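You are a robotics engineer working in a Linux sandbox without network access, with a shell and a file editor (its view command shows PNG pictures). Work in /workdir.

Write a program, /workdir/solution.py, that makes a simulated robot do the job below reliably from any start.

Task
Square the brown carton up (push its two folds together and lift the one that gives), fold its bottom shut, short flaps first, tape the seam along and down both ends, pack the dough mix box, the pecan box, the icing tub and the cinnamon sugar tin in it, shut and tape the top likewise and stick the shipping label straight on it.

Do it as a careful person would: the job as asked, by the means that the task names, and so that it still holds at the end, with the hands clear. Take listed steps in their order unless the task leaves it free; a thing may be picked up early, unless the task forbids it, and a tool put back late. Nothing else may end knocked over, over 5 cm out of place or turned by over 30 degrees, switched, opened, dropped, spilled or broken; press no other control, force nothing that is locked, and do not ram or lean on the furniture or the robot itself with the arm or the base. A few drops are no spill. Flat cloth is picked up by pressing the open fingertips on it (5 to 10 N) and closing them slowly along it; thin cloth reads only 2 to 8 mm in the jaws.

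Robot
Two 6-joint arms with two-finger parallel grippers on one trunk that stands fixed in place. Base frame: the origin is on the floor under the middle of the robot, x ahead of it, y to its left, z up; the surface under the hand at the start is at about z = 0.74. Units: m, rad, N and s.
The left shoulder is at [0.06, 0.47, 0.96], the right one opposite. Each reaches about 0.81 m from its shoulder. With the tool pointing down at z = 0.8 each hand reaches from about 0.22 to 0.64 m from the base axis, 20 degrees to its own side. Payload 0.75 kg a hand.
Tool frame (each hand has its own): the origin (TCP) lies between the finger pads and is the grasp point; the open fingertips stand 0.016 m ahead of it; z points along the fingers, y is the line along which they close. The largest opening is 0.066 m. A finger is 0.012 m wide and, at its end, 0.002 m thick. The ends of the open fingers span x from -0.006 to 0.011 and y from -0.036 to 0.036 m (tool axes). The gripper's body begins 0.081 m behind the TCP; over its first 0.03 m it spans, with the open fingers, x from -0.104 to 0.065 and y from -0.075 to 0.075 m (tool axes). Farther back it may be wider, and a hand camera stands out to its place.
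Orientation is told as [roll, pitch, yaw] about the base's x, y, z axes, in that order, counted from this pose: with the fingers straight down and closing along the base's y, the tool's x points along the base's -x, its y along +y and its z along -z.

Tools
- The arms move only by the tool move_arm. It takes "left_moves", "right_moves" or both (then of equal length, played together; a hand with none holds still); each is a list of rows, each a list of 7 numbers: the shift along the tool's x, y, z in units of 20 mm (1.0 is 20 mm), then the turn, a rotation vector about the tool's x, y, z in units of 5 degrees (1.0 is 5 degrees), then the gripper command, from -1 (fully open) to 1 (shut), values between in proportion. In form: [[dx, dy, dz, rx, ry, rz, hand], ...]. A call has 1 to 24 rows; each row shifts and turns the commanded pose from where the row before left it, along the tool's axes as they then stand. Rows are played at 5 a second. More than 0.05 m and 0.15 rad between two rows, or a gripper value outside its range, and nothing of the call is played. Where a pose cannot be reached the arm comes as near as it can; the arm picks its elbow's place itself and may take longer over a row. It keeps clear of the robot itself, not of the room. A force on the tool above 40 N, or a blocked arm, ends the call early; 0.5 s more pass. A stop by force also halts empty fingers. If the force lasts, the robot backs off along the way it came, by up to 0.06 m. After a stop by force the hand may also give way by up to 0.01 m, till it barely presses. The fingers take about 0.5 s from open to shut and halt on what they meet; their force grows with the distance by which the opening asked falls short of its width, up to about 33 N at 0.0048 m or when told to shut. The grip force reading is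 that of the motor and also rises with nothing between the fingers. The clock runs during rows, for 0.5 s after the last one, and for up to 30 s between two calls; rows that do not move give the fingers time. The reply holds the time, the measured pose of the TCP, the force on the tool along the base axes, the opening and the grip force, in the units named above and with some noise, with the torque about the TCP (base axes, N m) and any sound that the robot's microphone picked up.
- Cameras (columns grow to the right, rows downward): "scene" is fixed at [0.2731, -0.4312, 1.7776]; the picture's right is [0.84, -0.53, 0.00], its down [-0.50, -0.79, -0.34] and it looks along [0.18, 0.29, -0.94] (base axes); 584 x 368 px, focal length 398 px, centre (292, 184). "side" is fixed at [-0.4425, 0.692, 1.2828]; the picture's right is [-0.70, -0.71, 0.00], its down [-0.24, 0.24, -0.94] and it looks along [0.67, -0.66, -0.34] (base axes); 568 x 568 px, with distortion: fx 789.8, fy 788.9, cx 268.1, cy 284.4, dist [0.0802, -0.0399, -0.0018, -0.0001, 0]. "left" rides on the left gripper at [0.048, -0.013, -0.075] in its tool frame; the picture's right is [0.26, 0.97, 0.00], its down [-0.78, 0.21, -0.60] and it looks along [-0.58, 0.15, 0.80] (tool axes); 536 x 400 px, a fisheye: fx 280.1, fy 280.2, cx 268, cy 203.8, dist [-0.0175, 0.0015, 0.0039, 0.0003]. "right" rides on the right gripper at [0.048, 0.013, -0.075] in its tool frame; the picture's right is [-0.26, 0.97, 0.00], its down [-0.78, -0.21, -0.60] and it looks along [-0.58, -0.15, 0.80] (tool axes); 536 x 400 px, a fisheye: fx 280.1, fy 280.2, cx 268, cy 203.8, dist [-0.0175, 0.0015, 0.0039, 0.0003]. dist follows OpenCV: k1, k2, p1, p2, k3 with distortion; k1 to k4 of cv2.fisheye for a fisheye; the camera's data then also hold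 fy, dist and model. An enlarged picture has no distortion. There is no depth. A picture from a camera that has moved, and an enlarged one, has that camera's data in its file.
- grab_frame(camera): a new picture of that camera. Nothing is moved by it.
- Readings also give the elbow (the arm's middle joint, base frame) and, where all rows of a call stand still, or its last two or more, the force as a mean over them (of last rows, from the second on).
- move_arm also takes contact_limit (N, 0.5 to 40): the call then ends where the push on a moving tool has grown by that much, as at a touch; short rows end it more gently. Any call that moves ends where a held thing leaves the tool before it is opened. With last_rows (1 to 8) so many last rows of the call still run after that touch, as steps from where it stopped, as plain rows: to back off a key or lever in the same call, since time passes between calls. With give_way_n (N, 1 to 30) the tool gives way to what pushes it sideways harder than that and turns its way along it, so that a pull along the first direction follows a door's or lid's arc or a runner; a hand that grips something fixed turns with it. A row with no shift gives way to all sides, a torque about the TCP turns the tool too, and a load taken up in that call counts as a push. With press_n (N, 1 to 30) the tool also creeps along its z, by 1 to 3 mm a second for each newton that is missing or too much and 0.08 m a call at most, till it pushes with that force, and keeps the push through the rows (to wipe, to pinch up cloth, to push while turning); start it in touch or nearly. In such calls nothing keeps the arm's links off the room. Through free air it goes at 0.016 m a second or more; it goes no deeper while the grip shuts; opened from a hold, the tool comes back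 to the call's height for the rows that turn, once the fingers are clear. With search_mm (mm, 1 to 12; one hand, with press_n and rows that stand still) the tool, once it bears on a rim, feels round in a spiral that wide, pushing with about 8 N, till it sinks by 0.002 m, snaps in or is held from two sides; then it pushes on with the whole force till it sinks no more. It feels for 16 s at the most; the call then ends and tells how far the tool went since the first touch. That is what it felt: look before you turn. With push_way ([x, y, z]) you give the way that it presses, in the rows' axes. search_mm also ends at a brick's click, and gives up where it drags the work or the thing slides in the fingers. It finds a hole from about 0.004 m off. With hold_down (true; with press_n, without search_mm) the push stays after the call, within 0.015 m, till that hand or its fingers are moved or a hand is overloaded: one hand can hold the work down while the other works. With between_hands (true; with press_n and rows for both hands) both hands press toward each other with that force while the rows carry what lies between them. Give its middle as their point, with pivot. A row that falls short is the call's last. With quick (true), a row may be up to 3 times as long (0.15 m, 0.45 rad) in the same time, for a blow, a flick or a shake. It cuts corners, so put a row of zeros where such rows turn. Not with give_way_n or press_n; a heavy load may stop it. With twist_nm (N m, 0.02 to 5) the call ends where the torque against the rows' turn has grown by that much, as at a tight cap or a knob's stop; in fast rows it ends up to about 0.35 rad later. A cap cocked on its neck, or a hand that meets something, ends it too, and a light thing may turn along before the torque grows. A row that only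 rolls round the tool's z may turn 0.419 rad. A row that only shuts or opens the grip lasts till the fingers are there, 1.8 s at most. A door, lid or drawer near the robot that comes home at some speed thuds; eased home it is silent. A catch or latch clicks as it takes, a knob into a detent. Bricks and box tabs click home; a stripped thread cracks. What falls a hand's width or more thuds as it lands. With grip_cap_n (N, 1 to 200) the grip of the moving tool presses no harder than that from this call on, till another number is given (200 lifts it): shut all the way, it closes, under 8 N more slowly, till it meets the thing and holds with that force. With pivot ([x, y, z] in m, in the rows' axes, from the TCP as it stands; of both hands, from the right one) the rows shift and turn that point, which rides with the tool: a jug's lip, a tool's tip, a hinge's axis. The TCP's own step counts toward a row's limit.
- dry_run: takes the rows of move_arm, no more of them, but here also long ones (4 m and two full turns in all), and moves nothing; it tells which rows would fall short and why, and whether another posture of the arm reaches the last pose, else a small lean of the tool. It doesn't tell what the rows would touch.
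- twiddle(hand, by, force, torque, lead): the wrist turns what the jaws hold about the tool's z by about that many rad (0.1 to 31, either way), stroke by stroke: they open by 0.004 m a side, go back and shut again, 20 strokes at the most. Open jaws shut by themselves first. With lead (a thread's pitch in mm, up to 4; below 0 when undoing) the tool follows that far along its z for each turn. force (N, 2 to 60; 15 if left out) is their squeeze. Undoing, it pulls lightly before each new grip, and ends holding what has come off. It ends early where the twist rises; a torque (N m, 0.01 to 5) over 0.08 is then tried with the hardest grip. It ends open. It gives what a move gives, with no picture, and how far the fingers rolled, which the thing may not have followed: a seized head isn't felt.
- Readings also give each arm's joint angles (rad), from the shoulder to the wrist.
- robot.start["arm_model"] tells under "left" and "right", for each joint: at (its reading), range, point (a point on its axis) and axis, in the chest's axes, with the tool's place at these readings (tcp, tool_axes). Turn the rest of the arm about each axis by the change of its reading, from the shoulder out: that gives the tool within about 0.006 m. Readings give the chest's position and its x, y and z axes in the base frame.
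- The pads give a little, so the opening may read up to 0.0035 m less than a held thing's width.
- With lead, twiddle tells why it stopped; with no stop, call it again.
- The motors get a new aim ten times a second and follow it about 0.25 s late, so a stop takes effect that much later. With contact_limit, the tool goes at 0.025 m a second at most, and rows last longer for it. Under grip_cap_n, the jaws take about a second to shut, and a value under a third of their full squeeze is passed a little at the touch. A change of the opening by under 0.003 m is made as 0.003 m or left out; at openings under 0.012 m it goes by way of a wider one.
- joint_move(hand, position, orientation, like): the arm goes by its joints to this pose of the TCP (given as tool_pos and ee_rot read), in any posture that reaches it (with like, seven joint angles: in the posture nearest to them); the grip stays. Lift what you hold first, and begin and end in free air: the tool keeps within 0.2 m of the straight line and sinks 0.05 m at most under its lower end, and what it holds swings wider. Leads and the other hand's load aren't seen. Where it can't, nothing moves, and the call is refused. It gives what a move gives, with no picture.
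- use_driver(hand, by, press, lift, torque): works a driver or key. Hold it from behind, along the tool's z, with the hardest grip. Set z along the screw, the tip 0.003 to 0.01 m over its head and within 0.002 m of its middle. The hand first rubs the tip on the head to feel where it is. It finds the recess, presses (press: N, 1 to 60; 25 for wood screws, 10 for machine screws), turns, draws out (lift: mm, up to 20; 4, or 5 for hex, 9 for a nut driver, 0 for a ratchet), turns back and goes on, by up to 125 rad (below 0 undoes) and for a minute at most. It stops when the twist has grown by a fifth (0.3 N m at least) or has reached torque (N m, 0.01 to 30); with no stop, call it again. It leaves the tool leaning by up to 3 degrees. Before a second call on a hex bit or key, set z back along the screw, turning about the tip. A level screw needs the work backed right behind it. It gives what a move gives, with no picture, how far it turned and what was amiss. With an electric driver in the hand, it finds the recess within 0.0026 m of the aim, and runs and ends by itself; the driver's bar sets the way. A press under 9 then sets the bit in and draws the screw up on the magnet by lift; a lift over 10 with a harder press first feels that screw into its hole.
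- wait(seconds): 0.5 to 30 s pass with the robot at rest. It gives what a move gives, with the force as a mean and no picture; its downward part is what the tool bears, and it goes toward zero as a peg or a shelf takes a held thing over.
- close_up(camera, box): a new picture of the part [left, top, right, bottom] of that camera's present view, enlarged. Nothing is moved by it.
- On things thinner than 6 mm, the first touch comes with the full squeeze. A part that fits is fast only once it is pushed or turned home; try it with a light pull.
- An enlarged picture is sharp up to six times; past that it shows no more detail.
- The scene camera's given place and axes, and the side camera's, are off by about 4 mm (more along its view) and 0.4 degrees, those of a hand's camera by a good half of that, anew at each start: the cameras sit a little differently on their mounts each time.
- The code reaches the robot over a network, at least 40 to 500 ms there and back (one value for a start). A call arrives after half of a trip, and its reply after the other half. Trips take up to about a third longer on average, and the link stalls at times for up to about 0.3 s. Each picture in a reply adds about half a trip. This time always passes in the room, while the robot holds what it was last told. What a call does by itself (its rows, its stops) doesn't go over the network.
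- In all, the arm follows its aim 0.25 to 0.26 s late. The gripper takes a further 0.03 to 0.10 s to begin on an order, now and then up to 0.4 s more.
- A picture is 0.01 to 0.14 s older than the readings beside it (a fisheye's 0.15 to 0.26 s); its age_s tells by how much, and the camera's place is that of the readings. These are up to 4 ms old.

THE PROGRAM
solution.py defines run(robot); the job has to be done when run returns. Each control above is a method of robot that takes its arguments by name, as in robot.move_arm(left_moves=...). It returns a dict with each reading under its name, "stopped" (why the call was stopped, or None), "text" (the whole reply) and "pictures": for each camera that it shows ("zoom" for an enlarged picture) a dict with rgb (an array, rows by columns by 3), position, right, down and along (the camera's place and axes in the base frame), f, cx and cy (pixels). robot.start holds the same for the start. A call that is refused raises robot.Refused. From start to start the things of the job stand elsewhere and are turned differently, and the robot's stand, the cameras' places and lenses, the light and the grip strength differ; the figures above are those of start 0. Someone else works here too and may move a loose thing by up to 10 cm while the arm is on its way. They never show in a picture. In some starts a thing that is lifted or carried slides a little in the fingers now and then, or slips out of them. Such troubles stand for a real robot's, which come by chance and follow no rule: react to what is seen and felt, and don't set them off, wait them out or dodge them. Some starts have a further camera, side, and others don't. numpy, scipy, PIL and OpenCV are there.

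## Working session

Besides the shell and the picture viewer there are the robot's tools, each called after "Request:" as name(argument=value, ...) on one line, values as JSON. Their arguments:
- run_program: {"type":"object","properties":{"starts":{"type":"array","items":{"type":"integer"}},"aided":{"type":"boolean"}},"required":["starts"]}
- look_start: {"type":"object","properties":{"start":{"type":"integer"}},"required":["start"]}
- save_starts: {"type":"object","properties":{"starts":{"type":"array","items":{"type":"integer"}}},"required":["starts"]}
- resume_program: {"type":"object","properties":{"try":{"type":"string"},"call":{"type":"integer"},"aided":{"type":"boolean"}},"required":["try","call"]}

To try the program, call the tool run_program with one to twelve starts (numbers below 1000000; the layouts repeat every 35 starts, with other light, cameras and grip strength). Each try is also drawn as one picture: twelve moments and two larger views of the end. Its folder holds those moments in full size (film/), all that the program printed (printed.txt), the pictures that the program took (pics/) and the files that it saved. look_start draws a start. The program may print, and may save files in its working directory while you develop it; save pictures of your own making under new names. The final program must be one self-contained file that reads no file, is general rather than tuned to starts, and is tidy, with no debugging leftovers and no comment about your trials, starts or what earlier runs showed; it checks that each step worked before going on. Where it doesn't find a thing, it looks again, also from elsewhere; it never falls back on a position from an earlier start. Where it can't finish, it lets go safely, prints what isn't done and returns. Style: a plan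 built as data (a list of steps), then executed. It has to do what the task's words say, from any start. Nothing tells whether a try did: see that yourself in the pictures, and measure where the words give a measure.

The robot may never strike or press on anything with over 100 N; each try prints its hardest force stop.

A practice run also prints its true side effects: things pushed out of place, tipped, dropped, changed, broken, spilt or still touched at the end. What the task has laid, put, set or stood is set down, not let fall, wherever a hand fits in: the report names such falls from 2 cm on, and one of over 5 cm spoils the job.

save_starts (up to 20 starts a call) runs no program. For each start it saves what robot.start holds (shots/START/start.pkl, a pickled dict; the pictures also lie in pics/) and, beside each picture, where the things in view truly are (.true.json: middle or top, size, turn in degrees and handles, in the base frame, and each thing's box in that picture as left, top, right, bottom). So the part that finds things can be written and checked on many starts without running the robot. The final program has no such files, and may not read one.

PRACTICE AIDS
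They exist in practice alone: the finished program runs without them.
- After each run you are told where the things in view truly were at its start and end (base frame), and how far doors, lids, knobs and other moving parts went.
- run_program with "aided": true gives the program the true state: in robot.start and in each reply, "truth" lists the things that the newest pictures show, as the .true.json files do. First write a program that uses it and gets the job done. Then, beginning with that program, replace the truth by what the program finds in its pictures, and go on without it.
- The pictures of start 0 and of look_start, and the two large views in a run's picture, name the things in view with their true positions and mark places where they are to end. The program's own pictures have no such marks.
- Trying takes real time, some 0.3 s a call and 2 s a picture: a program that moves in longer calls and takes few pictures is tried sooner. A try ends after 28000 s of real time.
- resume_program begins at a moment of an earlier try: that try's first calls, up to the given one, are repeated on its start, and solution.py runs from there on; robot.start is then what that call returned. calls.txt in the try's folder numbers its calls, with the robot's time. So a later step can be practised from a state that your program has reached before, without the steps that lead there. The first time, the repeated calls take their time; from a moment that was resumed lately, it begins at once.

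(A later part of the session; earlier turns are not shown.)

View /workdir/tmp/a.png

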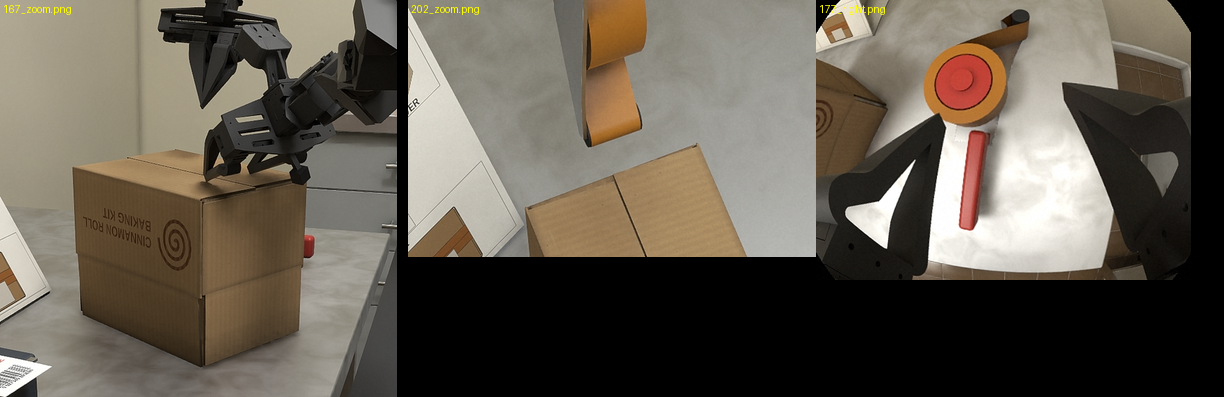

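```bash
cd /workdir; ls src tmp; wc -l src/*.py; cat src/a_geom.py src/b_arms.py
```

```text
src:
a_geom.py
b_arms.py
c_room.py
d_carton.py
dev.py
f_steps.py
z_try.py

tmp:
a.png
b.sh
dump.py
fr.py
gunpos.py
k.py
lay.png
lay.py
lg.sh
log.txt
m0.png
m1.png
mont.py
off.py
sh2.sh
show.sh
t1.py
t2.py
t3.py
t4.py
t5.py
t6.py
util.py
  167 src/a_geom.py
  176 src/b_arms.py
  143 src/c_room.py
   42 src/d_carton.py
  101 src/dev.py
  323 src/f_steps.py
    5 src/z_try.py
  957 total
import itertools

import numpy as np
import cv2
from scipy.spatial.transform import Rotation
from scipy.optimize import least_squares

DEG = np.pi / 180
UP = np.array([0.0, 0.0, 1.0])
JOINTS = [0, 1, 3, 4, 5, 6]
TOOL_DOWN = np.diag([-1.0, 1.0, -1.0])


def vec(*a):
    return np.array(a, float)


def unit(v):
    v = np.asarray(v, float)
    return v / np.linalg.norm(v)


def turn(axis, degrees):
    return Rotation.from_rotvec(unit(axis) * degrees * DEG).as_matrix()


def rotvec(R):
    return Rotation.from_matrix(R).as_rotvec()


def rotmat(v):
    return Rotation.from_rotvec(v).as_matrix()


def frame(z, y=None, x=None):
    """Tool axes with the fingers along z, and y (or x) as near the given direction as may be."""
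    z = unit(z)
    if y is not None:
        y = unit(y - z * np.dot(y, z))
        x = np.cross(y, z)
    else:
        x = unit(x - z * np.dot(x, z))
        y = np.cross(z, x)
    return np.column_stack([x, y, z])


def heading(degrees):
    return vec(np.cos(degrees * DEG), np.sin(degrees * DEG), 0)


def bearing(v):
    return np.arctan2(v[1], v[0]) / DEG


def leaning(toward, degrees):
    """The direction of fingers that point down while the wrist leans toward a side."""
    return -UP * np.cos(degrees * DEG) - toward * np.sin(degrees * DEG)


def choices(*axes):
    """All combinations of values, each led by its cost; an axis lists its values in the order of preference."""
    return [(0.06 * sum(picks), *(axis[k] for axis, k in zip(axes, picks)))
            for picks in itertools.product(*(range(len(axis)) for axis in axes))]


class Chain:
    """Closed-form kinematics of one arm, with its sizes taken from the robot's arm model."""

    def __init__(self, model, chest):
        at, limits = np.array(model['at'])[JOINTS], np.array(model['range'])[JOINTS]
        points, axes = np.array(model['point'])[JOINTS] + chest, np.array(model['axis'])[JOINTS]
        self.shoulder, elbow, wrist = points[1], points[2], points[4]
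        self.upper = np.linalg.norm(elbow - self.shoulder)
        self.fore = np.linalg.norm(wrist - elbow)
        self.palm = np.linalg.norm(np.array(model['tcp']) + chest - wrist)
        self.crook = np.arccos((elbow - self.shoulder)[2] / self.upper) * np.sign(
            np.dot(elbow - self.shoulder, np.cross(axes[1], UP))) - at[1]
        self.sign = np.sign(vec(axes[0][2], 1, 1, np.dot(axes[3], wrist - elbow), 1,
                                np.dot(axes[5], model['tool_axes'][2])))
        self.low, self.high = limits.T

    def forward(self, q):
        """Tool position and axes, wrist and elbow for (an array of) joint angles."""
        a = np.asarray(q, float) * self.sign

        def link(pitch):
            return np.stack([np.cos(a[..., 0]) * np.sin(pitch), np.sin(a[..., 0]) * np.sin(pitch), np.cos(pitch)], -1)

        elbow = self.shoulder + self.upper * link(a[..., 1] + self.crook)
        wrist = elbow + self.fore * link(a[..., 1] + a[..., 2])
        R = (Rotation.from_euler('ZY', np.stack([a[..., 0], a[..., 1] + a[..., 2]], -1))
             * Rotation.from_euler('ZYZ', a[..., 3:])).as_matrix()
        return wrist + self.palm * R[..., 2], R, wrist, elbow

    def inverse(self, p, R, flipped=False):
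        """Joint angles for (arrays of) poses, and the room they leave to the ends of the reach and the joints."""
        p, R = np.asarray(p, float), np.asarray(R, float)
        w = p - self.palm * R[..., 2] - self.shoulder
        out, span = np.hypot(w[..., 0], w[..., 1]), np.linalg.norm(w, axis=-1)
        knee = np.arccos(np.clip((span ** 2 - self.upper ** 2 - self.fore ** 2) / (2 * self.upper * self.fore), -1, 1))
        lean = np.arctan2(out, w[..., 2]) - np.arctan2(self.fore * np.sin(knee), self.upper + self.fore * np.cos(knee))
        head = np.arctan2(w[..., 1], w[..., 0])
        M = np.swapaxes(Rotation.from_euler('ZY', np.stack([head, lean + knee], -1)).as_matrix(), -1, -2) @ R
        s = -1.0 if flipped else 1.0
        q = self.sign * np.stack([head, lean - self.crook, knee + self.crook,
                                  np.arctan2(s * M[..., 1, 2], s * M[..., 0, 2]),
                                  s * np.arccos(np.clip(M[..., 2, 2], -1, 1)),
                                  np.arctan2(s * M[..., 2, 1], -s * M[..., 2, 0])], -1)
        room = np.minimum(q - self.low, self.high - q).min(-1)
        return q, np.minimum(room, 15 * (self.upper + self.fore - span))

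    def torques(self, q, force, point):
        """The joint torques that exert a force at a point given in the tool's frame."""
        p, R, _, _ = self.forward(q + 1e-5 * np.eye(7, 6, -1))
        work = (p + R @ point) @ force
        return (work[1:] - work[0]) / 1e-5

    def nearest(self, p, R, near):
        """The joint angles for one pose that lie nearest to given ones."""
        return min((self.inverse(p, R, f) for f in (False, True)), key=lambda s: np.abs(s[0] - near).sum())


class View:
    """A picture with its camera."""

    def __init__(self, pic):
        self.rgb = np.asarray(pic['rgb'], np.uint8) if 'rgb' in pic else None
        self.p = np.array(pic['position'], float)
        u, _, vt = np.linalg.svd(np.column_stack([pic['right'], pic['down'], pic['along']]))
        self.R = u @ vt
        self.f = vec(pic['f'], pic.get('fy', pic['f']))
        self.c = vec(pic['cx'], pic['cy'])
        self.fish = pic.get('model') == 'fisheye'
        self.k = np.array(pic.get('dist', [0] * 5), float)

    def bend(self, a):
        k = self.k
        return a * (1 + k[0] * a ** 2 + k[1] * a ** 4 + k[2] * a ** 6 + k[3] * a ** 8)

    def project(self, P):
        c = (np.asarray(P, float) - self.p) @ self.R
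        if self.fish:
            r = np.hypot(c[..., 0], c[..., 1]) + 1e-12
            xy = c[..., :2] * (self.bend(np.minimum(np.arctan2(r, c[..., 2]), 1.7)) / r)[..., None]
        else:
            xy = c[..., :2] / np.maximum(c[..., 2:], 1e-6)
            r2 = (xy ** 2).sum(-1, keepdims=True)
            xy = xy * (1 + self.k[0] * r2 + self.k[1] * r2 ** 2)
        return xy * self.f + self.c - 0.5

    def ray(self, uv):
        xy = (np.asarray(uv, float) + 0.5 - self.c) / self.f
        r = np.linalg.norm(xy, axis=-1, keepdims=True) + 1e-12
        a = r.copy()
        if self.fish:
            for _ in range(5):
                a = a * r / self.bend(a)
            c = np.concatenate([xy / r * np.sin(a), np.cos(a)], -1)
        else:
            for _ in range(5):
                a = r / (1 + self.k[0] * a ** 2 + self.k[1] * a ** 4)
            c = np.concatenate([xy / r * a, np.ones_like(a)], -1)
        return (c / np.linalg.norm(c, axis=-1, keepdims=True)) @ self.R.T

    def on_level(self, uv, z):
        d = self.ray(uv)
        return self.p + d * ((z - self.p[2]) / d[..., 2:])
class Unfinished(Exception):
    """A step could not be completed."""


OPEN, SHUT = -1.0, 1.0
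NO_PUSH, NO_LOAD = np.zeros(3), np.zeros((0, 4))
TIP = vec(0.004, 0, 0.016)
STIFFNESS = vec(68, 900, 900, 100, 400, 40)
STICTION = vec(2, 0, 7, 4, 4.5, 2.5) / 1000, vec(0, 27, 0, 0, 0, 0) / 1000
SAG = vec(0, 4, 7, 0, 0, 0) / 1000, vec(0, 30, 0, 0, 0, 0) / 1000


def jaw(width):
    """The gripper command for an opening."""
    return float(np.clip(1 - 2 * width / 0.066, -1, 1))


class Pose:
    """A wanted place and axes of a tool, with its grip (None: as it is) and the force it is to exert."""

    def __init__(self, p, R, grip=None, push=NO_PUSH):
        self.p, self.R, self.grip, self.push = np.array(p, float), np.array(R, float), grip, np.array(push, float)

    def but(self, shift=0.0, **changes):
        return Pose(**{**vars(self), 'p': self.p + shift, **changes})

    def toward(self, other, part):
        return Pose(self.p + (other.p - self.p) * part, self.R @ rotmat(rotvec(self.R.T @ other.R) * part),
                    self.grip if other.grip is None else other.grip, self.push + (other.push - self.push) * part)


def holding(point, R, grip=None, push=NO_PUSH, offset=TIP):
    """The pose that brings the fingertips, or another point given in the tool's frame, to a point of the room."""
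    return Pose(point - R @ offset, R, grip, push)


class Hand:
    """One arm: its readings, the pose it is meant to have, and the command that makes up for its soft joints."""

    def __init__(self, name, start):
        self.name, self.side = name, 1 if name == 'left' else -1
        self.carry()
        self.chain = Chain(start['arm_model'][name], np.array(start['chest position']))
        self.read(start)
        self.goal, self.goal_q = Pose(self.p, self.R, OPEN), self.q
        self.aim_p, self.aim_R = self.p, TOOL_DOWN
        self.way, self.trim = np.zeros(6), np.zeros(6)

    def carry(self, load=NO_LOAD, weight=0, point=(0, 0, 0)):
        """Tell what is held: balls that fill it, its weight and the point that does its work, in the tool's frame."""
        self.load, self.weight, self.point = load, weight, vec(*point)

    def lag(self):
        """How far the working point is behind its wanted place."""
        return self.goal.p - self.p + (self.goal.R - self.R) @ self.point

    def read(self, reply):
        n = self.name
        self.p = np.array(reply[n + '_tool_pos'])
        self.R = Rotation.from_euler('xyz', reply[n + '_ee_rot']).as_matrix() @ TOOL_DOWN
        self.q = self.chain.nearest(self.p, self.R, np.array(reply[n + '_joint angles'])[JOINTS])[0]
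        self.force = np.array(reply[n + '_ft_force'])
        self.width = reply[n + '_gripper_width']

    def halted(self):
        self.aim_p, self.aim_R = self.p, self.R
        self.goal, self.goal_q = Pose(self.p, self.R, self.goal.grip), self.q

    def command(self, pose, q):
        """The joint angles to ask for, so that the arm comes to rest in a pose."""
        change = q - self.goal_q
        self.way = np.clip(self.way + change / 0.002, -1, 1)
        self.trim *= np.exp(-np.abs(change).max() / 0.5)
        self.goal, self.goal_q = pose, q
        strain = self.chain.torques(q, pose.push, self.point)
        if self.weight:
            strain += self.chain.torques(q, self.weight * UP, self.load[:, :3].mean(0))
        strain /= STIFFNESS
        out = np.linalg.norm((pose.p - 0.15 * pose.R[:, 2] - self.chain.shoulder)[:2])
        return q + (STICTION[0] + STICTION[1] * out) * self.way - SAG[0] - SAG[1] * out + self.trim + strain

    def row(self, pose):
        """The row of move_arm that leads on to a pose."""
        p, R, _, _ = self.chain.forward(self.command(pose, self.chain.nearest(pose.p, pose.R, self.goal_q)[0]))
        shift, twist = self.aim_R.T @ (p - self.aim_p), rotvec(self.aim_R.T @ R)
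        part = 1 / max(1, np.linalg.norm(shift) / 0.049, np.linalg.norm(twist) / 0.148)
        self.aim_p, self.aim_R = self.aim_p + self.aim_R @ shift * part, self.aim_R @ rotmat(twist * part)
        return [float(v) for v in (*shift * part / 0.02, *twist * part / (5 * DEG), pose.grip)]

    def correct(self):
        """Take the present lag of the joints into the next commands."""
        lag = self.goal_q - self.q
        self.way = np.where(np.abs(lag) > 0.002, np.sign(lag), self.way)
        self.trim = np.clip(self.trim + lag, -0.06, 0.06)


class Arms:
    """Moves the hands through poses given in the base frame."""

    def __init__(self, robot):
        self.robot = robot
        self.left, self.right = self.hands = Hand('left', robot.start), Hand('right', robot.start)
        self.reply, self.heard = robot.start, ''

    def take(self, reply):
        self.reply = reply
        self.heard += ' '.join(line for line in reply['text'].split('\n') if line.startswith('heard'))
        for hand in self.hands:
            hand.read(reply)
        return reply['stopped'] or ('out of reach' if 'out of reach' in reply['text'] else None)

    def play(self, paths, **options):
        """Play equally long lists of poses, one pose a row. Returns why it was stopped, if it was."""
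        for first in range(0, len(next(iter(paths.values()))), 24):
            rows = {hand.name + '_moves': [hand.row(pose) for pose in path[first:first + 24]]
                    for hand, path in paths.items()}
            stopped = self.take(self.robot.move_arm(**rows, **options))
            if stopped:
                for hand in self.hands:
                    hand.halted()
                return stopped
        return None

    def jump(self, hand, q):
        """Go to a posture by the joints."""
        q = hand.command(Pose(*hand.chain.forward(q)[:2], hand.goal.grip), q)
        hand.aim_p, hand.aim_R, _, _ = hand.chain.forward(q)
        angles = Rotation.from_matrix(hand.aim_R @ TOOL_DOWN.T).as_euler('xyz')
        self.take(self.robot.joint_move(hand=hand.name, position=hand.aim_p.tolist(), orientation=angles.tolist(),
                                        like=np.insert(q, 2, 0).tolist()))

    def move(self, left=None, right=None, step=0.03, spin=6.0, **options):
        """Go through waypoints on straight lines; both hands pass theirs together."""
        ways = {h: (w if isinstance(w, list) else [w]) for h, w in zip(self.hands, (left, right)) if w is not None}
        paths = {h: [h.goal] for h in ways}
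        for k in range(max(len(w) for w in ways.values())):
            legs = {h: (paths[h][-1], w[min(k, len(w) - 1)]) for h, w in ways.items()}
            n = int(np.ceil(max(max(1, np.linalg.norm(b.p - a.p) / step, np.linalg.norm(b.push - a.push) / 4,
                                    np.linalg.norm(rotvec(a.R.T @ b.R)) / (spin * DEG)) for a, b in legs.values())))
            for h, (a, b) in legs.items():
                paths[h] += [a.toward(b, i / n) for i in range(1, n + 1)]
        return self.play({h: path[1:] for h, path in paths.items()}, **options)

    def go(self, hand, way, **options):
        return self.move(**{hand.name: way}, **options)

    def settle(self, *hands, within=0.002):
        """Bring hands that are in free air onto their poses."""
        for _ in range(3):
            off = [h for h in hands if np.linalg.norm(h.lag()) > within]
            if not off:
                return
            for hand in off:
                hand.correct()
            self.play({h: [h.goal] for h in off})

    def feel(self, hand, way, most, stride=0.003):
        """Creep along a direction till the hand comes no farther. Returns how far it got, or None."""
        first, lag = hand.goal, []
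        for gone in np.arange(stride, most + stride, stride):
            self.go(hand, first.but(way * gone))
            lag.append(hand.lag() @ way)
            if lag[-1] - min(lag) > 0.0028:
                gone -= lag[-1] - min(lag)
                self.go(hand, first.but(way * gone))
                return gone
        return None

    def grip(self, hand, value, **options):
        return self.play({hand: [hand.goal.but(grip=value)] * 2}, **options)

    def look(self, camera):
        return View(self.robot.grab_frame(camera=camera)['pictures'][camera])

    def zoom(self, camera, box):
        return View(self.robot.close_up(camera=camera, box=[float(v) for v in box])['pictures']['zoom'])
```

```bash
cd /workdir; cat src/c_room.py src/d_carton.py
```

```text
TABLE = 0.74
FINGER_BALLS = np.array([(0, 1, 15, 1), (9, 1, 15, 1), (-1, 4, 2, 4), (9, 4, 2, 4), (-4, 7, -12, 7), (9, 7, -12, 7),
                         (-8, 10, -28, 10), (10, 10, -28, 10), (-11, 13, -45, 13), (11, 13, -45, 13),
                         (-11, 13, -66, 13), (11, 13, -66, 13)]) / 1000
BODY_BALLS = np.array([(x, y, -90, 14) for x in (-17, 17) for y in (-62, -37, -12, 12, 37, 62)]
                      + [(52, 17, -82, 17), (-90, 0, -118, 28), (-55, 0, -120, 22)]
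                      + [(0, 0, z, 38) for z in (-130, -165, -200)]) / 1000
BODY = 6 + len(BODY_BALLS)


class Block:
    """A box-shaped piece of the room."""

    def __init__(self, centre, size, R=np.eye(3)):
        self.centre, self.half, self.R = np.array(centre, float), np.array(size, float) / 2, R

    def distance(self, points):
        d = np.abs((points - self.centre) @ self.R) - self.half
        return np.linalg.norm(np.maximum(d, 0), axis=-1) + np.minimum(d.max(-1), 0)


def balls(hand, q, width):
    """Centres and radii of balls that fill the forearm, the hand's body, the fingers and the load, in this order."""
    p, R, wrist, elbow = hand.chain.forward(q)
    finger = FINGER_BALLS + vec(0, width / 2, 0, 0)
    own = np.vstack([BODY_BALLS * vec(1, -hand.side, 1, 1), finger, finger * vec(1, -1, 1, 1), hand.load])
    along = np.linspace(0.15, 1, 6)[:, None]
    centres = np.concatenate([wrist[..., None, :] + along * (elbow - wrist)[..., None, :],
                              p[..., None, :] + own[:, :3] @ np.swapaxes(R, -1, -2)], -2)
    return centres, np.concatenate([np.full(6, 0.04), own[:, 3]])


def route(free, start, goal, low, high):
    """Postures that lead from start to goal by free straight legs, found by growing two trees."""
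    chance = np.random.default_rng(1)
    trees = [[start]], [[goal]]
    found = [start, goal] if free(start, goal) else None
    for k in range(1500):
        if found:
            break
        mine, others = trees[k % 2], trees[1 - k % 2]
        aim = np.clip(start + (goal - start) * chance.random() + chance.normal(0, 0.25 + k / 600, 6), low, high)
        base = min(mine, key=lambda way: np.abs(way[-1] - aim).sum())
        aim = base[-1] + (aim - base[-1]) * chance.uniform(0.3, 1)
        if abs(aim[4]) > 0.15 and free(base[-1], aim):
            mine.append(base + [aim])
            meet = min(others, key=lambda way: np.abs(way[-1] - aim).sum())
            if free(aim, meet[-1]):
                found = (mine[-1] + meet[::-1])[::1 - 2 * (k % 2)]
    if not found:
        return None
    way, k = [], 0
    while k < len(found) - 1:
        k = next(j for j in range(len(found) - 1, k, -1) if j == k + 1 or free(found[k], found[j]))
        way.append(found[k])
    return way


class Way:
    """Poses of one hand that it can go through, with the choice that gave them and their joint angles."""

    def __init__(self, hand, option, poses, q, merit):
        self.hand, self.option, self.poses, self.q, self.merit = hand, option, poses, q, merit


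class Mover(Arms):
    """Arms that know the room: they pick ways that they can follow, and travel around things."""

    def __init__(self, robot):
        super().__init__(robot)
        self.room = {'table': [Block((0.7, 0, TABLE - 0.1), (1.1, 3, 0.2))],
                     'stand': [Block((-0.13, 0, 0.73), (0.6, 1.5, 0.2))]}

    def other(self, hand):
        return self.left if hand is self.right else self.right

    def gaps(self, hand, q, width, touch=(), ignore=()):
        """The least gap to the room; the fingers and the load may meet what is to be touched."""
        centres, radii = balls(hand, q, width)
        base = Block(hand.chain.shoulder - 0.05 * UP, (0.16, 0.16, 0.24))
        gaps = [(base.distance(centres[..., 6:, :]) - radii[6:]).min(-1)]
        for name, blocks in self.room.items():
            n = BODY if name in touch else None
            gaps += [(b.distance(centres[..., :n, :]) - radii[:n]).min(-1) for b in blocks if name not in ignore]
        return np.min(gaps, axis=0)

    def ways(self, hand, make, options, touch=(), ignore=(), width=0.066, gap=0.02):
        """The ways that the hand can follow, best first. Each option is a cost followed by arguments for make."""
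        paths = [make(*option[1:]) for option in options]
        p, R = (np.array([[getattr(pose, k) for pose in path] for path in paths]) for k in 'pR')
        found = []
        for flipped in (False, True):
            q, room = hand.chain.inverse(p.reshape(-1, 3), R.reshape(-1, 3, 3), flipped)
            q, room = q.reshape(len(paths), -1, 6), room.reshape(len(paths), -1)
            ease = np.minimum(room - 0.07, np.abs(q[..., 4]) - 0.2).min(1) / 0.2
            smooth = np.abs(np.diff(q, axis=1)).max((1, 2), initial=0) < 1.0
            for k in np.flatnonzero((ease > 0) & smooth):
                clear = self.gaps(hand, q[k], width, touch, ignore).min() / gap
                cost = options[k][0] + 0.02 * np.abs(q[k, 0] - hand.q).max() + 0.05 * flipped
                if clear > 0:
                    found.append(Way(hand, options[k][1:], paths[k], q[k], min(ease[k], 1) + min(clear, 1) - cost))
        return sorted(found, key=lambda way: -way.merit)

    def choose(self, hand, make, options, **rules):
        found = self.ways(hand, make, options, **rules)
        if not found:
            raise Unfinished('the %s hand has no free way within its reach' % hand.name)
        return found[0]

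    def travel(self, hand, goal, ignore=()):
        """Go to a posture by the joints, clear of the room and of the other arm."""
        other = self.other(hand)
        there, sizes = balls(other, other.q, other.width)

        def gaps(q):
            centres, radii = balls(hand, q, hand.width)
            apart = np.linalg.norm(centres[..., None, :] - there, axis=-1) - radii[:, None] - sizes
            return np.minimum(self.gaps(hand, q, hand.width, ignore=ignore), apart.min((-1, -2)) - 0.01)

        ends = np.array([hand.q, goal])
        at_ends = gaps(ends) - 0.004

        def free(a, b):
            q = np.linspace(a, b, 3 + int(np.abs(b - a) @ vec(20, 20, 15, 8, 8, 6)))
            needed = (at_ends + 0.04 * np.abs(q[:, None] - ends)[..., :3].max(-1)).min(-1)
            return np.all(gaps(q) > np.minimum(needed, 0.035))

        way = route(free, hand.q, goal, hand.chain.low + 0.1, hand.chain.high - 0.1)
        if way is None:
            raise Unfinished('the %s arm finds no free route' % hand.name)
        for a, b in zip([hand.q] + way, way):
            for q in np.linspace(a, b, 2 + int(np.abs(b - a) @ vec(0.6, 0.6, 0.6, 0.3, 0.3, 0.2)))[1:]:
                if abs(q[4]) > 0.12 or np.allclose(q, goal):
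                    self.jump(hand, q)

    def enter(self, *ways):
        """Take up the first pose of each way."""
        for way in ways:
            if way.poses[0].grip not in (None, way.hand.goal.grip):
                self.grip(way.hand, way.poses[0].grip)
            self.travel(way.hand, way.q[0])


HALF_LONG, HALF_WIDE, WALL, FLAP = 0.122, 0.087, 0.111, 0.085
LEFT, RIGHT, FAR, NEAR = SIDES = (1, 0), (-1, 0), (0, 1), (0, -1)


class Carton:
    """The standing carton: the middle of its upper rim, its heading and the angles of its upper flaps (90 is shut)."""

    def __init__(self, centre, facing, angles=(0, 0, 0, 0)):
        self.c, self.facing, self.angles = np.array(centre, float), facing, dict(zip(SIDES, angles))
        self.v, self.u = heading(facing), heading(facing + 90)
        self.R = np.column_stack([self.v, self.u, UP])

    def at(self, along, across=0.0, up=0.0):
        return self.c + along * self.u + across * self.v + up * UP

    def out(self, side):
        return side[0] * self.u + side[1] * self.v

    def flap(self, side, angle):
        """The middle of a flap's hinge, the direction from there to its edge, and its outer normal."""
        out, cos, sin = self.out(side), np.cos(angle * DEG), np.sin(angle * DEG)
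        hinge = self.at(side[0] * HALF_LONG, side[1] * HALF_WIDE, -0.004 * abs(side[0]))
        return hinge, UP * cos - out * sin, out * cos + UP * sin

    def on(self, side, angle, radius, off=0.002):
        hinge, along, normal = self.flap(side, angle)
        return hinge + radius * along + off * normal

    def walls(self):
        height = self.c[2] - TABLE
        return [Block(self.at(a * HALF_LONG, b * HALF_WIDE, -height / 2),
                      (0.178 if a else 0.004, 0.248 if b else 0.004, height), self.R) for a, b in SIDES]

    def flaps(self):
        blocks = []
        for side, angle in self.angles.items():
            hinge, along, normal = self.flap(side, angle)
            blocks.append(Block(hinge + FLAP / 2 * along, (FLAP, 0.162 if side[0] else 0.24, 0.004),
                                np.column_stack([along, np.cross(normal, along), normal])))
        return blocks
```

```bash
cd /workdir; cat src/f_steps.py
```

```text
FACING = 46
GUN_WEIGHT, GUN_DROOP = 4, 4
PADS = vec(0.004, 0, 0.009)
GUN_GRIP, GUN_ROLLER, GUN_SLANT = vec(-0.040, -0.017, -0.002), vec(0.142, -0.051, 0), 60
GUN_BALLS = np.array([(11, 8, 0, 29), (62, 8, 0, 29), (36, 34, 0, 29), (36, -18, 0, 29), (100, -28, 0, 26),
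                      (136, -43, 0, 24), (-90, -17, 0, 17), (-138, -17, 0, 17)]) / 1000


def gun_grasp(slant):
    """The tool's axes in the tape gun's, for fingers that slant toward the roller."""
    return frame(vec(np.sin(slant * DEG), 0, -np.cos(slant * DEG)), x=vec(1, 0, 0))


class Job:
    """The steps of the job."""

    def __init__(self, robot):
        self.arms = Mover(robot)
        self.left, self.right = self.arms.hands
        self.eyes = Eyes(self.arms)
        self.room = self.arms.room

    def move(self, *arguments, **options):
        stopped = self.arms.move(*arguments, **options)
        if stopped:
            raise Unfinished('a move was stopped: ' + stopped)

    def go(self, hand, way, **options):
        self.move(**{hand.name: way}, **options)

    def park(self, *hands):
        for hand in hands:
            self.arms.travel(hand, vec(25 * hand.side, -35, 125, 0, 80, 0) * DEG)

    def model(self, box):
        self.box = box
        self.room['walls'], self.room['flaps'] = box.walls(), box.flaps()
        return box

    def stand_up(self):
        """Take the lying tube by its uppermost bottom flap and stand it on its top flaps."""
        arms, hand = self.arms, self.right
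        self.park(self.left, self.right)
        front, facing = self.eyes.lying()
        u, v = heading(facing + 90), heading(facing)
        self.room['walls'] = [Block(front + 0.087 * UP, (0.281, 0.25, 0.178), np.column_stack([v, u, UP]))]
        place = vec(max(0.39, front[0] - 0.08), -0.175, 0)

        def path(skew, side, aside, first, last):
            def pose(point, pitch, swung, grip):
                R = turn(UP, swung) @ turn(u, pitch) @ frame(turn(UP, skew) @ v, y=-side * UP)
                return holding(point, R, grip)

            edge = front + aside * u - 0.098 * v + 0.175 * UP
            end = place + 0.087 * heading(FACING) + aside * heading(FACING + 90)
            poses = [pose(edge - 0.06 * v + 0.09 * UP, first, 0, OPEN), pose(edge - 0.055 * v + 0.02 * UP, first, 0, OPEN),
                     pose(edge, first, 0, OPEN), pose(edge + 0.004 * v + 0.02 * UP, first, 0, SHUT)]
            for part, back, height, pitch, swung in ((0.15, 0, 0.26, 42, 0), (0.3, 0, 0.31, 60, 0), (0.45, 0, 0.335, 80, 0.1),
                                                     (0.8, 0.05, 0.32, last + 6, 0.7), (1, 0.03, 0.295, last + 3, 1),
                                                     (1, 0.005, 0.275, last, 1)):
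                point = vec(*(edge + (end - edge) * part)[:2], TABLE + height) - back * heading(FACING)
                poses.append(pose(point, pitch, swung * (FACING - facing), SHUT))
            clear = poses[-1].but(0.02 * UP, grip=jaw(0.04))
            return poses + [clear, clear.but(0.03 * UP - 0.07 * heading(FACING))]

        way = arms.choose(hand, path, choices((15, 25, 5, -10), (1, -1), (-0.01, -0.04), (25, 35), (91, 87, 83, 79)),
                          ignore=('walls',))
        note('T1', way)
        arms.enter(way)
        self.go(hand, way.poses[1:3], step=0.015)
        self.go(hand, way.poses[3], step=0.005)
        arms.grip(hand, SHUT)
        see('pinch')
        self.go(hand, way.poses[4:-2], step=0.012, spin=4)
        arms.feel(hand, -UP, 0.04, 0.004)
        arms.grip(hand, jaw(0.04))
        self.go(hand, way.poses[-2:], step=0.015)
        see('stood')
        self.model(Carton(place + (TABLE + WALL + FLAP) * UP, FACING))

    def fold_short(self):
        """Fold both short flaps in, and bend a long one over them so that it keeps them down."""
        arms, left, right = self.arms, self.left, self.right
        self.park(left, right)
        box = self.model(self.eyes.standing(self.box))
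        u, v = box.u, box.v
        angles = np.linspace(0, 97, 9)

        def two_tips(lean):
            R = frame(leaning(u, lean), x=u)
            ready = holding(box.on(LEFT, 0, 0.066, 0.03), R, OPEN)
            poses = [holding(box.on(LEFT, a, 0.066), R, OPEN) for a in angles]
            return [ready.but(0.03 * UP + 0.01 * u), ready] + poses + [poses[-1].but(0.09 * u + 0.05 * UP)]

        def one_pad(lean, tilt):
            R = frame(turn(u, -tilt) @ leaning(-u, lean), x=-v)
            pad = TIP + vec(0, 0.033 * np.sign(-u @ R[:, 1]), 0)
            ready = holding(box.on(RIGHT, 0, 0.07, 0.02), R, OPEN, offset=pad)
            poses = [holding(box.on(RIGHT, a, 0.07), R, OPEN, offset=pad) for a in angles]
            wedge = holding(box.at(0, -0.005, -0.024), R, OPEN)
            return [ready.but(0.045 * UP), ready] + poses + [wedge.but(0.012 * UP), wedge, wedge.but(-0.14 * R[:, 2])]

        rules = dict(ignore=('flaps',), touch=('walls',))
        pusher = arms.choose(left, two_tips, choices((58, 52, 65, 72)), **rules)
        wedger = arms.choose(right, one_pad, choices((8,), (12, 18, 6)), **rules)
        note('S1', pusher, wedger)
        arms.enter(wedger, pusher)
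        self.move(pusher.poses[1], wedger.poses[1])
        see('beside')
        self.move(pusher.poses[2:11], wedger.poses[2:11], step=0.01)
        see('shorts')
        self.go(right, wedger.poses[11:13], step=0.005)
        self.go(left, pusher.poses[11], step=0.015)
        see('wedged')
        box.angles.update({LEFT: 100, RIGHT: 100})
        self.model(box)

    def fold_long(self):
        """Fold both long flaps over the short ones, and keep them shut with the left hand's two fingertips."""
        arms, left, right = self.arms, self.left, self.right
        box = self.model(self.eyes.standing(self.box))
        u, v = box.u, box.v

        def pinch(lean, side):
            def pose(angle, back, grip):
                hinge, along, _ = box.flap(FAR, angle)
                z = -along * np.cos(lean * DEG) - u * np.sin(lean * DEG)
                return holding(hinge + 0.038 * along + 0.072 * u - back * z, frame(z, x=-side * u), grip)

            return ([pose(0, 0.09, jaw(0.05)), pose(0, 0, jaw(0.05))] + [pose(a, 0, SHUT) for a in (16, 32, 48, 64, 52, 40)]
                    + [pose(40, 0.09, jaw(0.03))])

        def finger(lean, away):
            def pose(angle, along=0.07, off=0.003):
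                return holding(box.on(NEAR, angle, 0.062, off) + along * u, R, SHUT)

            toward = heading(box.facing + away)
            R = frame(leaning(toward, lean), x=toward)
            return ([pose(0, off=0.03).but(0.04 * UP), pose(0, off=0.03)] + [pose(a) for a in (0, 15, 30, 45, 60, 75, 88)]
                    + [pose(88, -0.04), pose(90, -0.04, 0.08)])

        def straddle(lean, along):
            R = frame(leaning(u, lean), x=u)
            return [holding(box.at(along, across, up), R, OPEN)
                    for across, up in ((0.035, 0.095), (0.032, 0.055), (0.012, 0.038), (0, 0.02), (0, 0.002))]

        rules = dict(ignore=('flaps',), touch=('walls',), gap=0.01)
        bender = arms.choose(left, pinch, choices((52, 58, 46, 64, 70), (1, -1)), **rules)
        closer = arms.choose(right, finger, choices((35, 28, 45), (210, 230, 190)), width=0.0, **rules)
        holder = arms.choose(left, straddle, choices((50, 56, 44), (0.045, 0.06)), **rules)
        note('S3', bender, closer, holder)
        arms.enter(bender)
        self.go(left, bender.poses[1], step=0.015)
        arms.grip(left, SHUT)
        see('pinch')
        self.go(left, bender.poses[2:6], spin=4)
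        see('bent')
        arms.grip(right, SHUT)
        self.go(right, right.goal.but(-0.14 * right.goal.R[:, 2]), step=0.012)
        box.angles[FAR] = 60
        self.model(box)
        see('out')
        arms.enter(closer)
        self.go(right, closer.poses[1])
        self.move([bender.poses[k].but(push=-force * v) for k, force in zip((5, 5, 5, 5, 6, 7, 7), (0, 3, 4, 3, 1.5, 0, 0))],
                  closer.poses[2:9], step=0.01, spin=4)
        see('near')
        self.go(right, closer.poses[9], step=0.015)
        self.go(right, closer.poses[9].but(-0.006 * UP, push=-12 * UP), step=0.005)
        see('near shut')
        arms.grip(left, jaw(0.03))
        self.go(left, bender.poses[8], step=0.015)
        box.angles.update({LEFT: 90, RIGHT: 90, NEAR: 90, FAR: 35})
        self.model(box)
        see('released')
        arms.enter(holder)
        self.go(left, holder.poses[1:], step=0.01)
        self.go(left, holder.poses[-1].but(-0.008 * UP, push=-14 * UP), step=0.005)
        see('both')
        self.go(right, [closer.poses[9], closer.poses[10]], step=0.015)
        box.angles[FAR] = 90
        self.model(box)
        see('held')

    def fetch_gun(self):
        arms, hand = self.arms, self.right
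        centre, facing = self.gun_home = self.eyes.gun()
        G = turn(UP, facing)

        def path(skew, roll, slant):
            R = G @ turn(UP, skew) @ turn(vec(1, 0, 0), roll) @ gun_grasp(slant)
            grasp = holding(centre + G @ GUN_GRIP, R, jaw(0.05), offset=PADS)
            return [grasp.but(0.07 * UP), grasp, grasp.but(0.04 * UP, grip=SHUT), grasp.but(0.16 * UP, grip=SHUT)]

        way = arms.choose(hand, path, choices((0, -7, 7, -14, 14), (0, -6, 6), (15, 5)), touch=('table',), gap=0.01)
        note('gun', way)
        arms.enter(way)
        self.go(hand, way.poses[1], step=0.01)
        arms.settle(hand)
        arms.grip(hand, SHUT)
        arms.grip(hand, SHUT)
        self.go(hand, way.poses[2], step=0.01)
        self.go(hand, way.poses[3], step=0.015)
        self.gun_way = way
        self.carry_gun()
        self.go(hand, hand.goal.but(0.14 * UP, R=hand.goal.R @ turn(vec(0, 1, 0), 35)))
        arms.play({hand: [hand.goal] * 10}, grip_cap_n=14)
        arms.grip(hand, SHUT, grip_cap_n=200)

    def carry_gun(self):
        grasp = gun_grasp(GUN_SLANT)
        self.right.carry(np.column_stack([(GUN_BALLS[:, :3] - GUN_GRIP) @ grasp + PADS, GUN_BALLS[:, 3]]), GUN_WEIGHT,
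                         (GUN_ROLLER - GUN_GRIP) @ grasp + PADS)

    def tape(self):
        """Hold the long flaps shut, and run the gun up one end, along the seam and down the other end."""
        arms, left, right = self.arms, self.left, self.right
        box = self.model(self.eyes.standing(self.box))
        u, v, end, shift = box.u, box.v, HALF_LONG + 0.014, np.zeros(3)

        def fingertip(lean, away):
            toward = heading(box.facing + away)
            R = frame(leaning(toward, lean), x=toward)
            return [holding(box.at(0.06, 0.064, up), R, SHUT) for up in (0.04, -0.002)]

        def roller(along, up, tilt, push=NO_PUSH):
            R = turn(u, -GUN_DROOP) @ frame(-v, x=turn(v, tilt) @ -UP) @ gun_grasp(GUN_SLANT)
            return holding(box.at(along, 0, up) + shift, R, SHUT, push, right.point)

        def on_top(along):
            return along, 0.014, np.interp(along, (-end, -0.04, 0.08), (first, middle, -30))

        def stroke(*tilts):
            nonlocal first, middle, last
            first, middle, last = tilts
            return ([roller(-end - 0.005, 0.028, first), roller(-end - 0.025, 0.01, first), roller(-end - 0.025, -0.048, first),
                     roller(-end + 0.02, -0.048, first)] + [roller(*on_top(a)) for a in np.linspace(-0.11, end + 0.015, 7)]
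                    + [roller(end, 0, last), roller(end - 0.02, -0.06, last), roller(end + 0.03, -0.06, last + 15),
                       roller(end + 0.06, 0.05, last + 25)])

        def press(station, push, follow=0.8):
            """Press the roller on at a station, and let the track follow the surface. Tells whether tape was drawn."""
            arms.heard = ''
            self.go(right, roller(*station, push), step=0.006, spin=3)
            shift[:] -= follow * unit(push) * (unit(push) @ right.lag()) if follow else 0
            drawn = arms.heard.count('rip')
            tell('%.3f %.3f' % station[:2])
            return drawn

        def lay(stations, push, patience):
            """Roll along stations; where no tape is drawn for a while, go back and try beside the track."""
            laid = 0
            for aside in (-0.012, 0.024, -0.036, 0.048, None):
                for k in range(laid, len(stations)):
                    if press(stations[k], push):
                        laid = k
                    elif k - laid >= patience:
                        break
                else:
                    return
                if aside is None:
                    raise Unfinished('the tape does not stick')
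                self.go(right, right.goal.but(-0.008 * unit(push), push=NO_PUSH), step=0.006)
                shift[:] += aside * v
                self.go(right, roller(*stations[laid]).but(-0.008 * unit(push)), step=0.01)

        first = middle = last = 0
        rules = dict(ignore=('flaps', 'walls'))
        bracer = arms.choose(left, fingertip, choices((48, 42, 55), (45, 55, 35, 65)), gap=0.005, width=0.0, **rules)
        runner = arms.choose(right, stroke, choices((-4, -12), (-15, -22), (-70, -62)), width=0.022, **rules)
        note('tape', bracer, runner)
        stroke(*runner.option)
        arms.enter(runner)
        self.go(right, runner.poses[0])
        arms.settle(right)
        tell('hover', 'scene')
        self.go(right, runner.poses[1:3], step=0.015)
        self.go(left, left.goal.but(push=-50 * UP - 2 * u))
        shift += u * (arms.feel(right, u, 0.08, 0.004) - 0.025)
        lay([(-end, up, first) for up in (-0.048, -0.048, -0.048)], 9.5 * u, 2)
        lay([(-end, up, first) for up in (-0.048, -0.036, -0.024, -0.012, 0)], 9.5 * u, 3)
        press((-end + 0.004, 0.018, first), 4 * u, 0)
        press((-end + 0.016, 0.019, first), NO_PUSH, 0)
        lay([on_top(along) for along in (-0.12, *np.arange(-0.12, -0.03, 0.014))], -22 * UP, 4)
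        self.go(left, left.goal.but(0.05 * UP, push=NO_PUSH), step=0.015)
        arms.grip(left, SHUT)
        self.go(left, bracer.poses, step=0.015)
        lay([on_top(along) for along in np.arange(-0.036, 0.07, 0.014)], -22 * UP, 3)
        self.go(left, left.goal.but(push=-50 * UP + 2 * u))
        for along in np.arange(0.07, 0.17, 0.006):
            press(on_top(along), -22 * UP, 0)
            if right.lag()[2] > 0.005:
                break
            shift[2] -= 0.5 * right.lag()[2]
        for up, tilt, push in ((0.008, -40, -10 * UP - 2 * u), (0.004, -50, -4 * UP - 4 * u), (0.002, -60, -7 * u)):
            press((along, up, tilt), push, 0)
        lay([(along, up, last) for up in (0.002, 0.002, 0.002, -0.008, -0.018, -0.028, -0.038)], -9.5 * u, 3)
        press((along, -0.048, last), -9.5 * u)
        tell('down', 'side', 0.2)
        for tilt in (-60, -50, -42, -35):
            press((along, -0.048, tilt), -5 * u, 0)
        tell('cut', 'side', 0.15)
        for out, up in ((0.03, -0.05), (0.06, -0.03), (0.07, 0.02), (0.07, 0.06), (0.07, 0.09)):
            press((along + out, up, -45), NO_PUSH, 0)
        self.go(left, bracer.poses[0].but(0.05 * UP), step=0.015)
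        tell('off', 'side', 0.24)

    def return_gun(self):
        arms, hand, way = self.arms, self.right, self.gun_way
        self.park(self.left)
        arms.travel(hand, way.q[3])
        self.go(hand, way.poses[2], step=0.01)
        self.go(hand, way.poses[1].but(0.003 * UP, grip=SHUT), step=0.005)
        hand.carry()
        arms.grip(hand, jaw(0.05))
        self.go(hand, way.poses[0], step=0.01)
        box = self.box
        arms.grip(hand, OPEN)
        arms.enter(arms.choose(hand, lambda k, a: [Pose(box.at(-0.25, -0.03, -0.02), frame(leaning(turn(UP, k) @ -box.u, a), x=-box.u))], choices((0, -30, -60), (20, 10, 30))))
        arms.look('right')
        tell('end', 'scene', 0.4)
```

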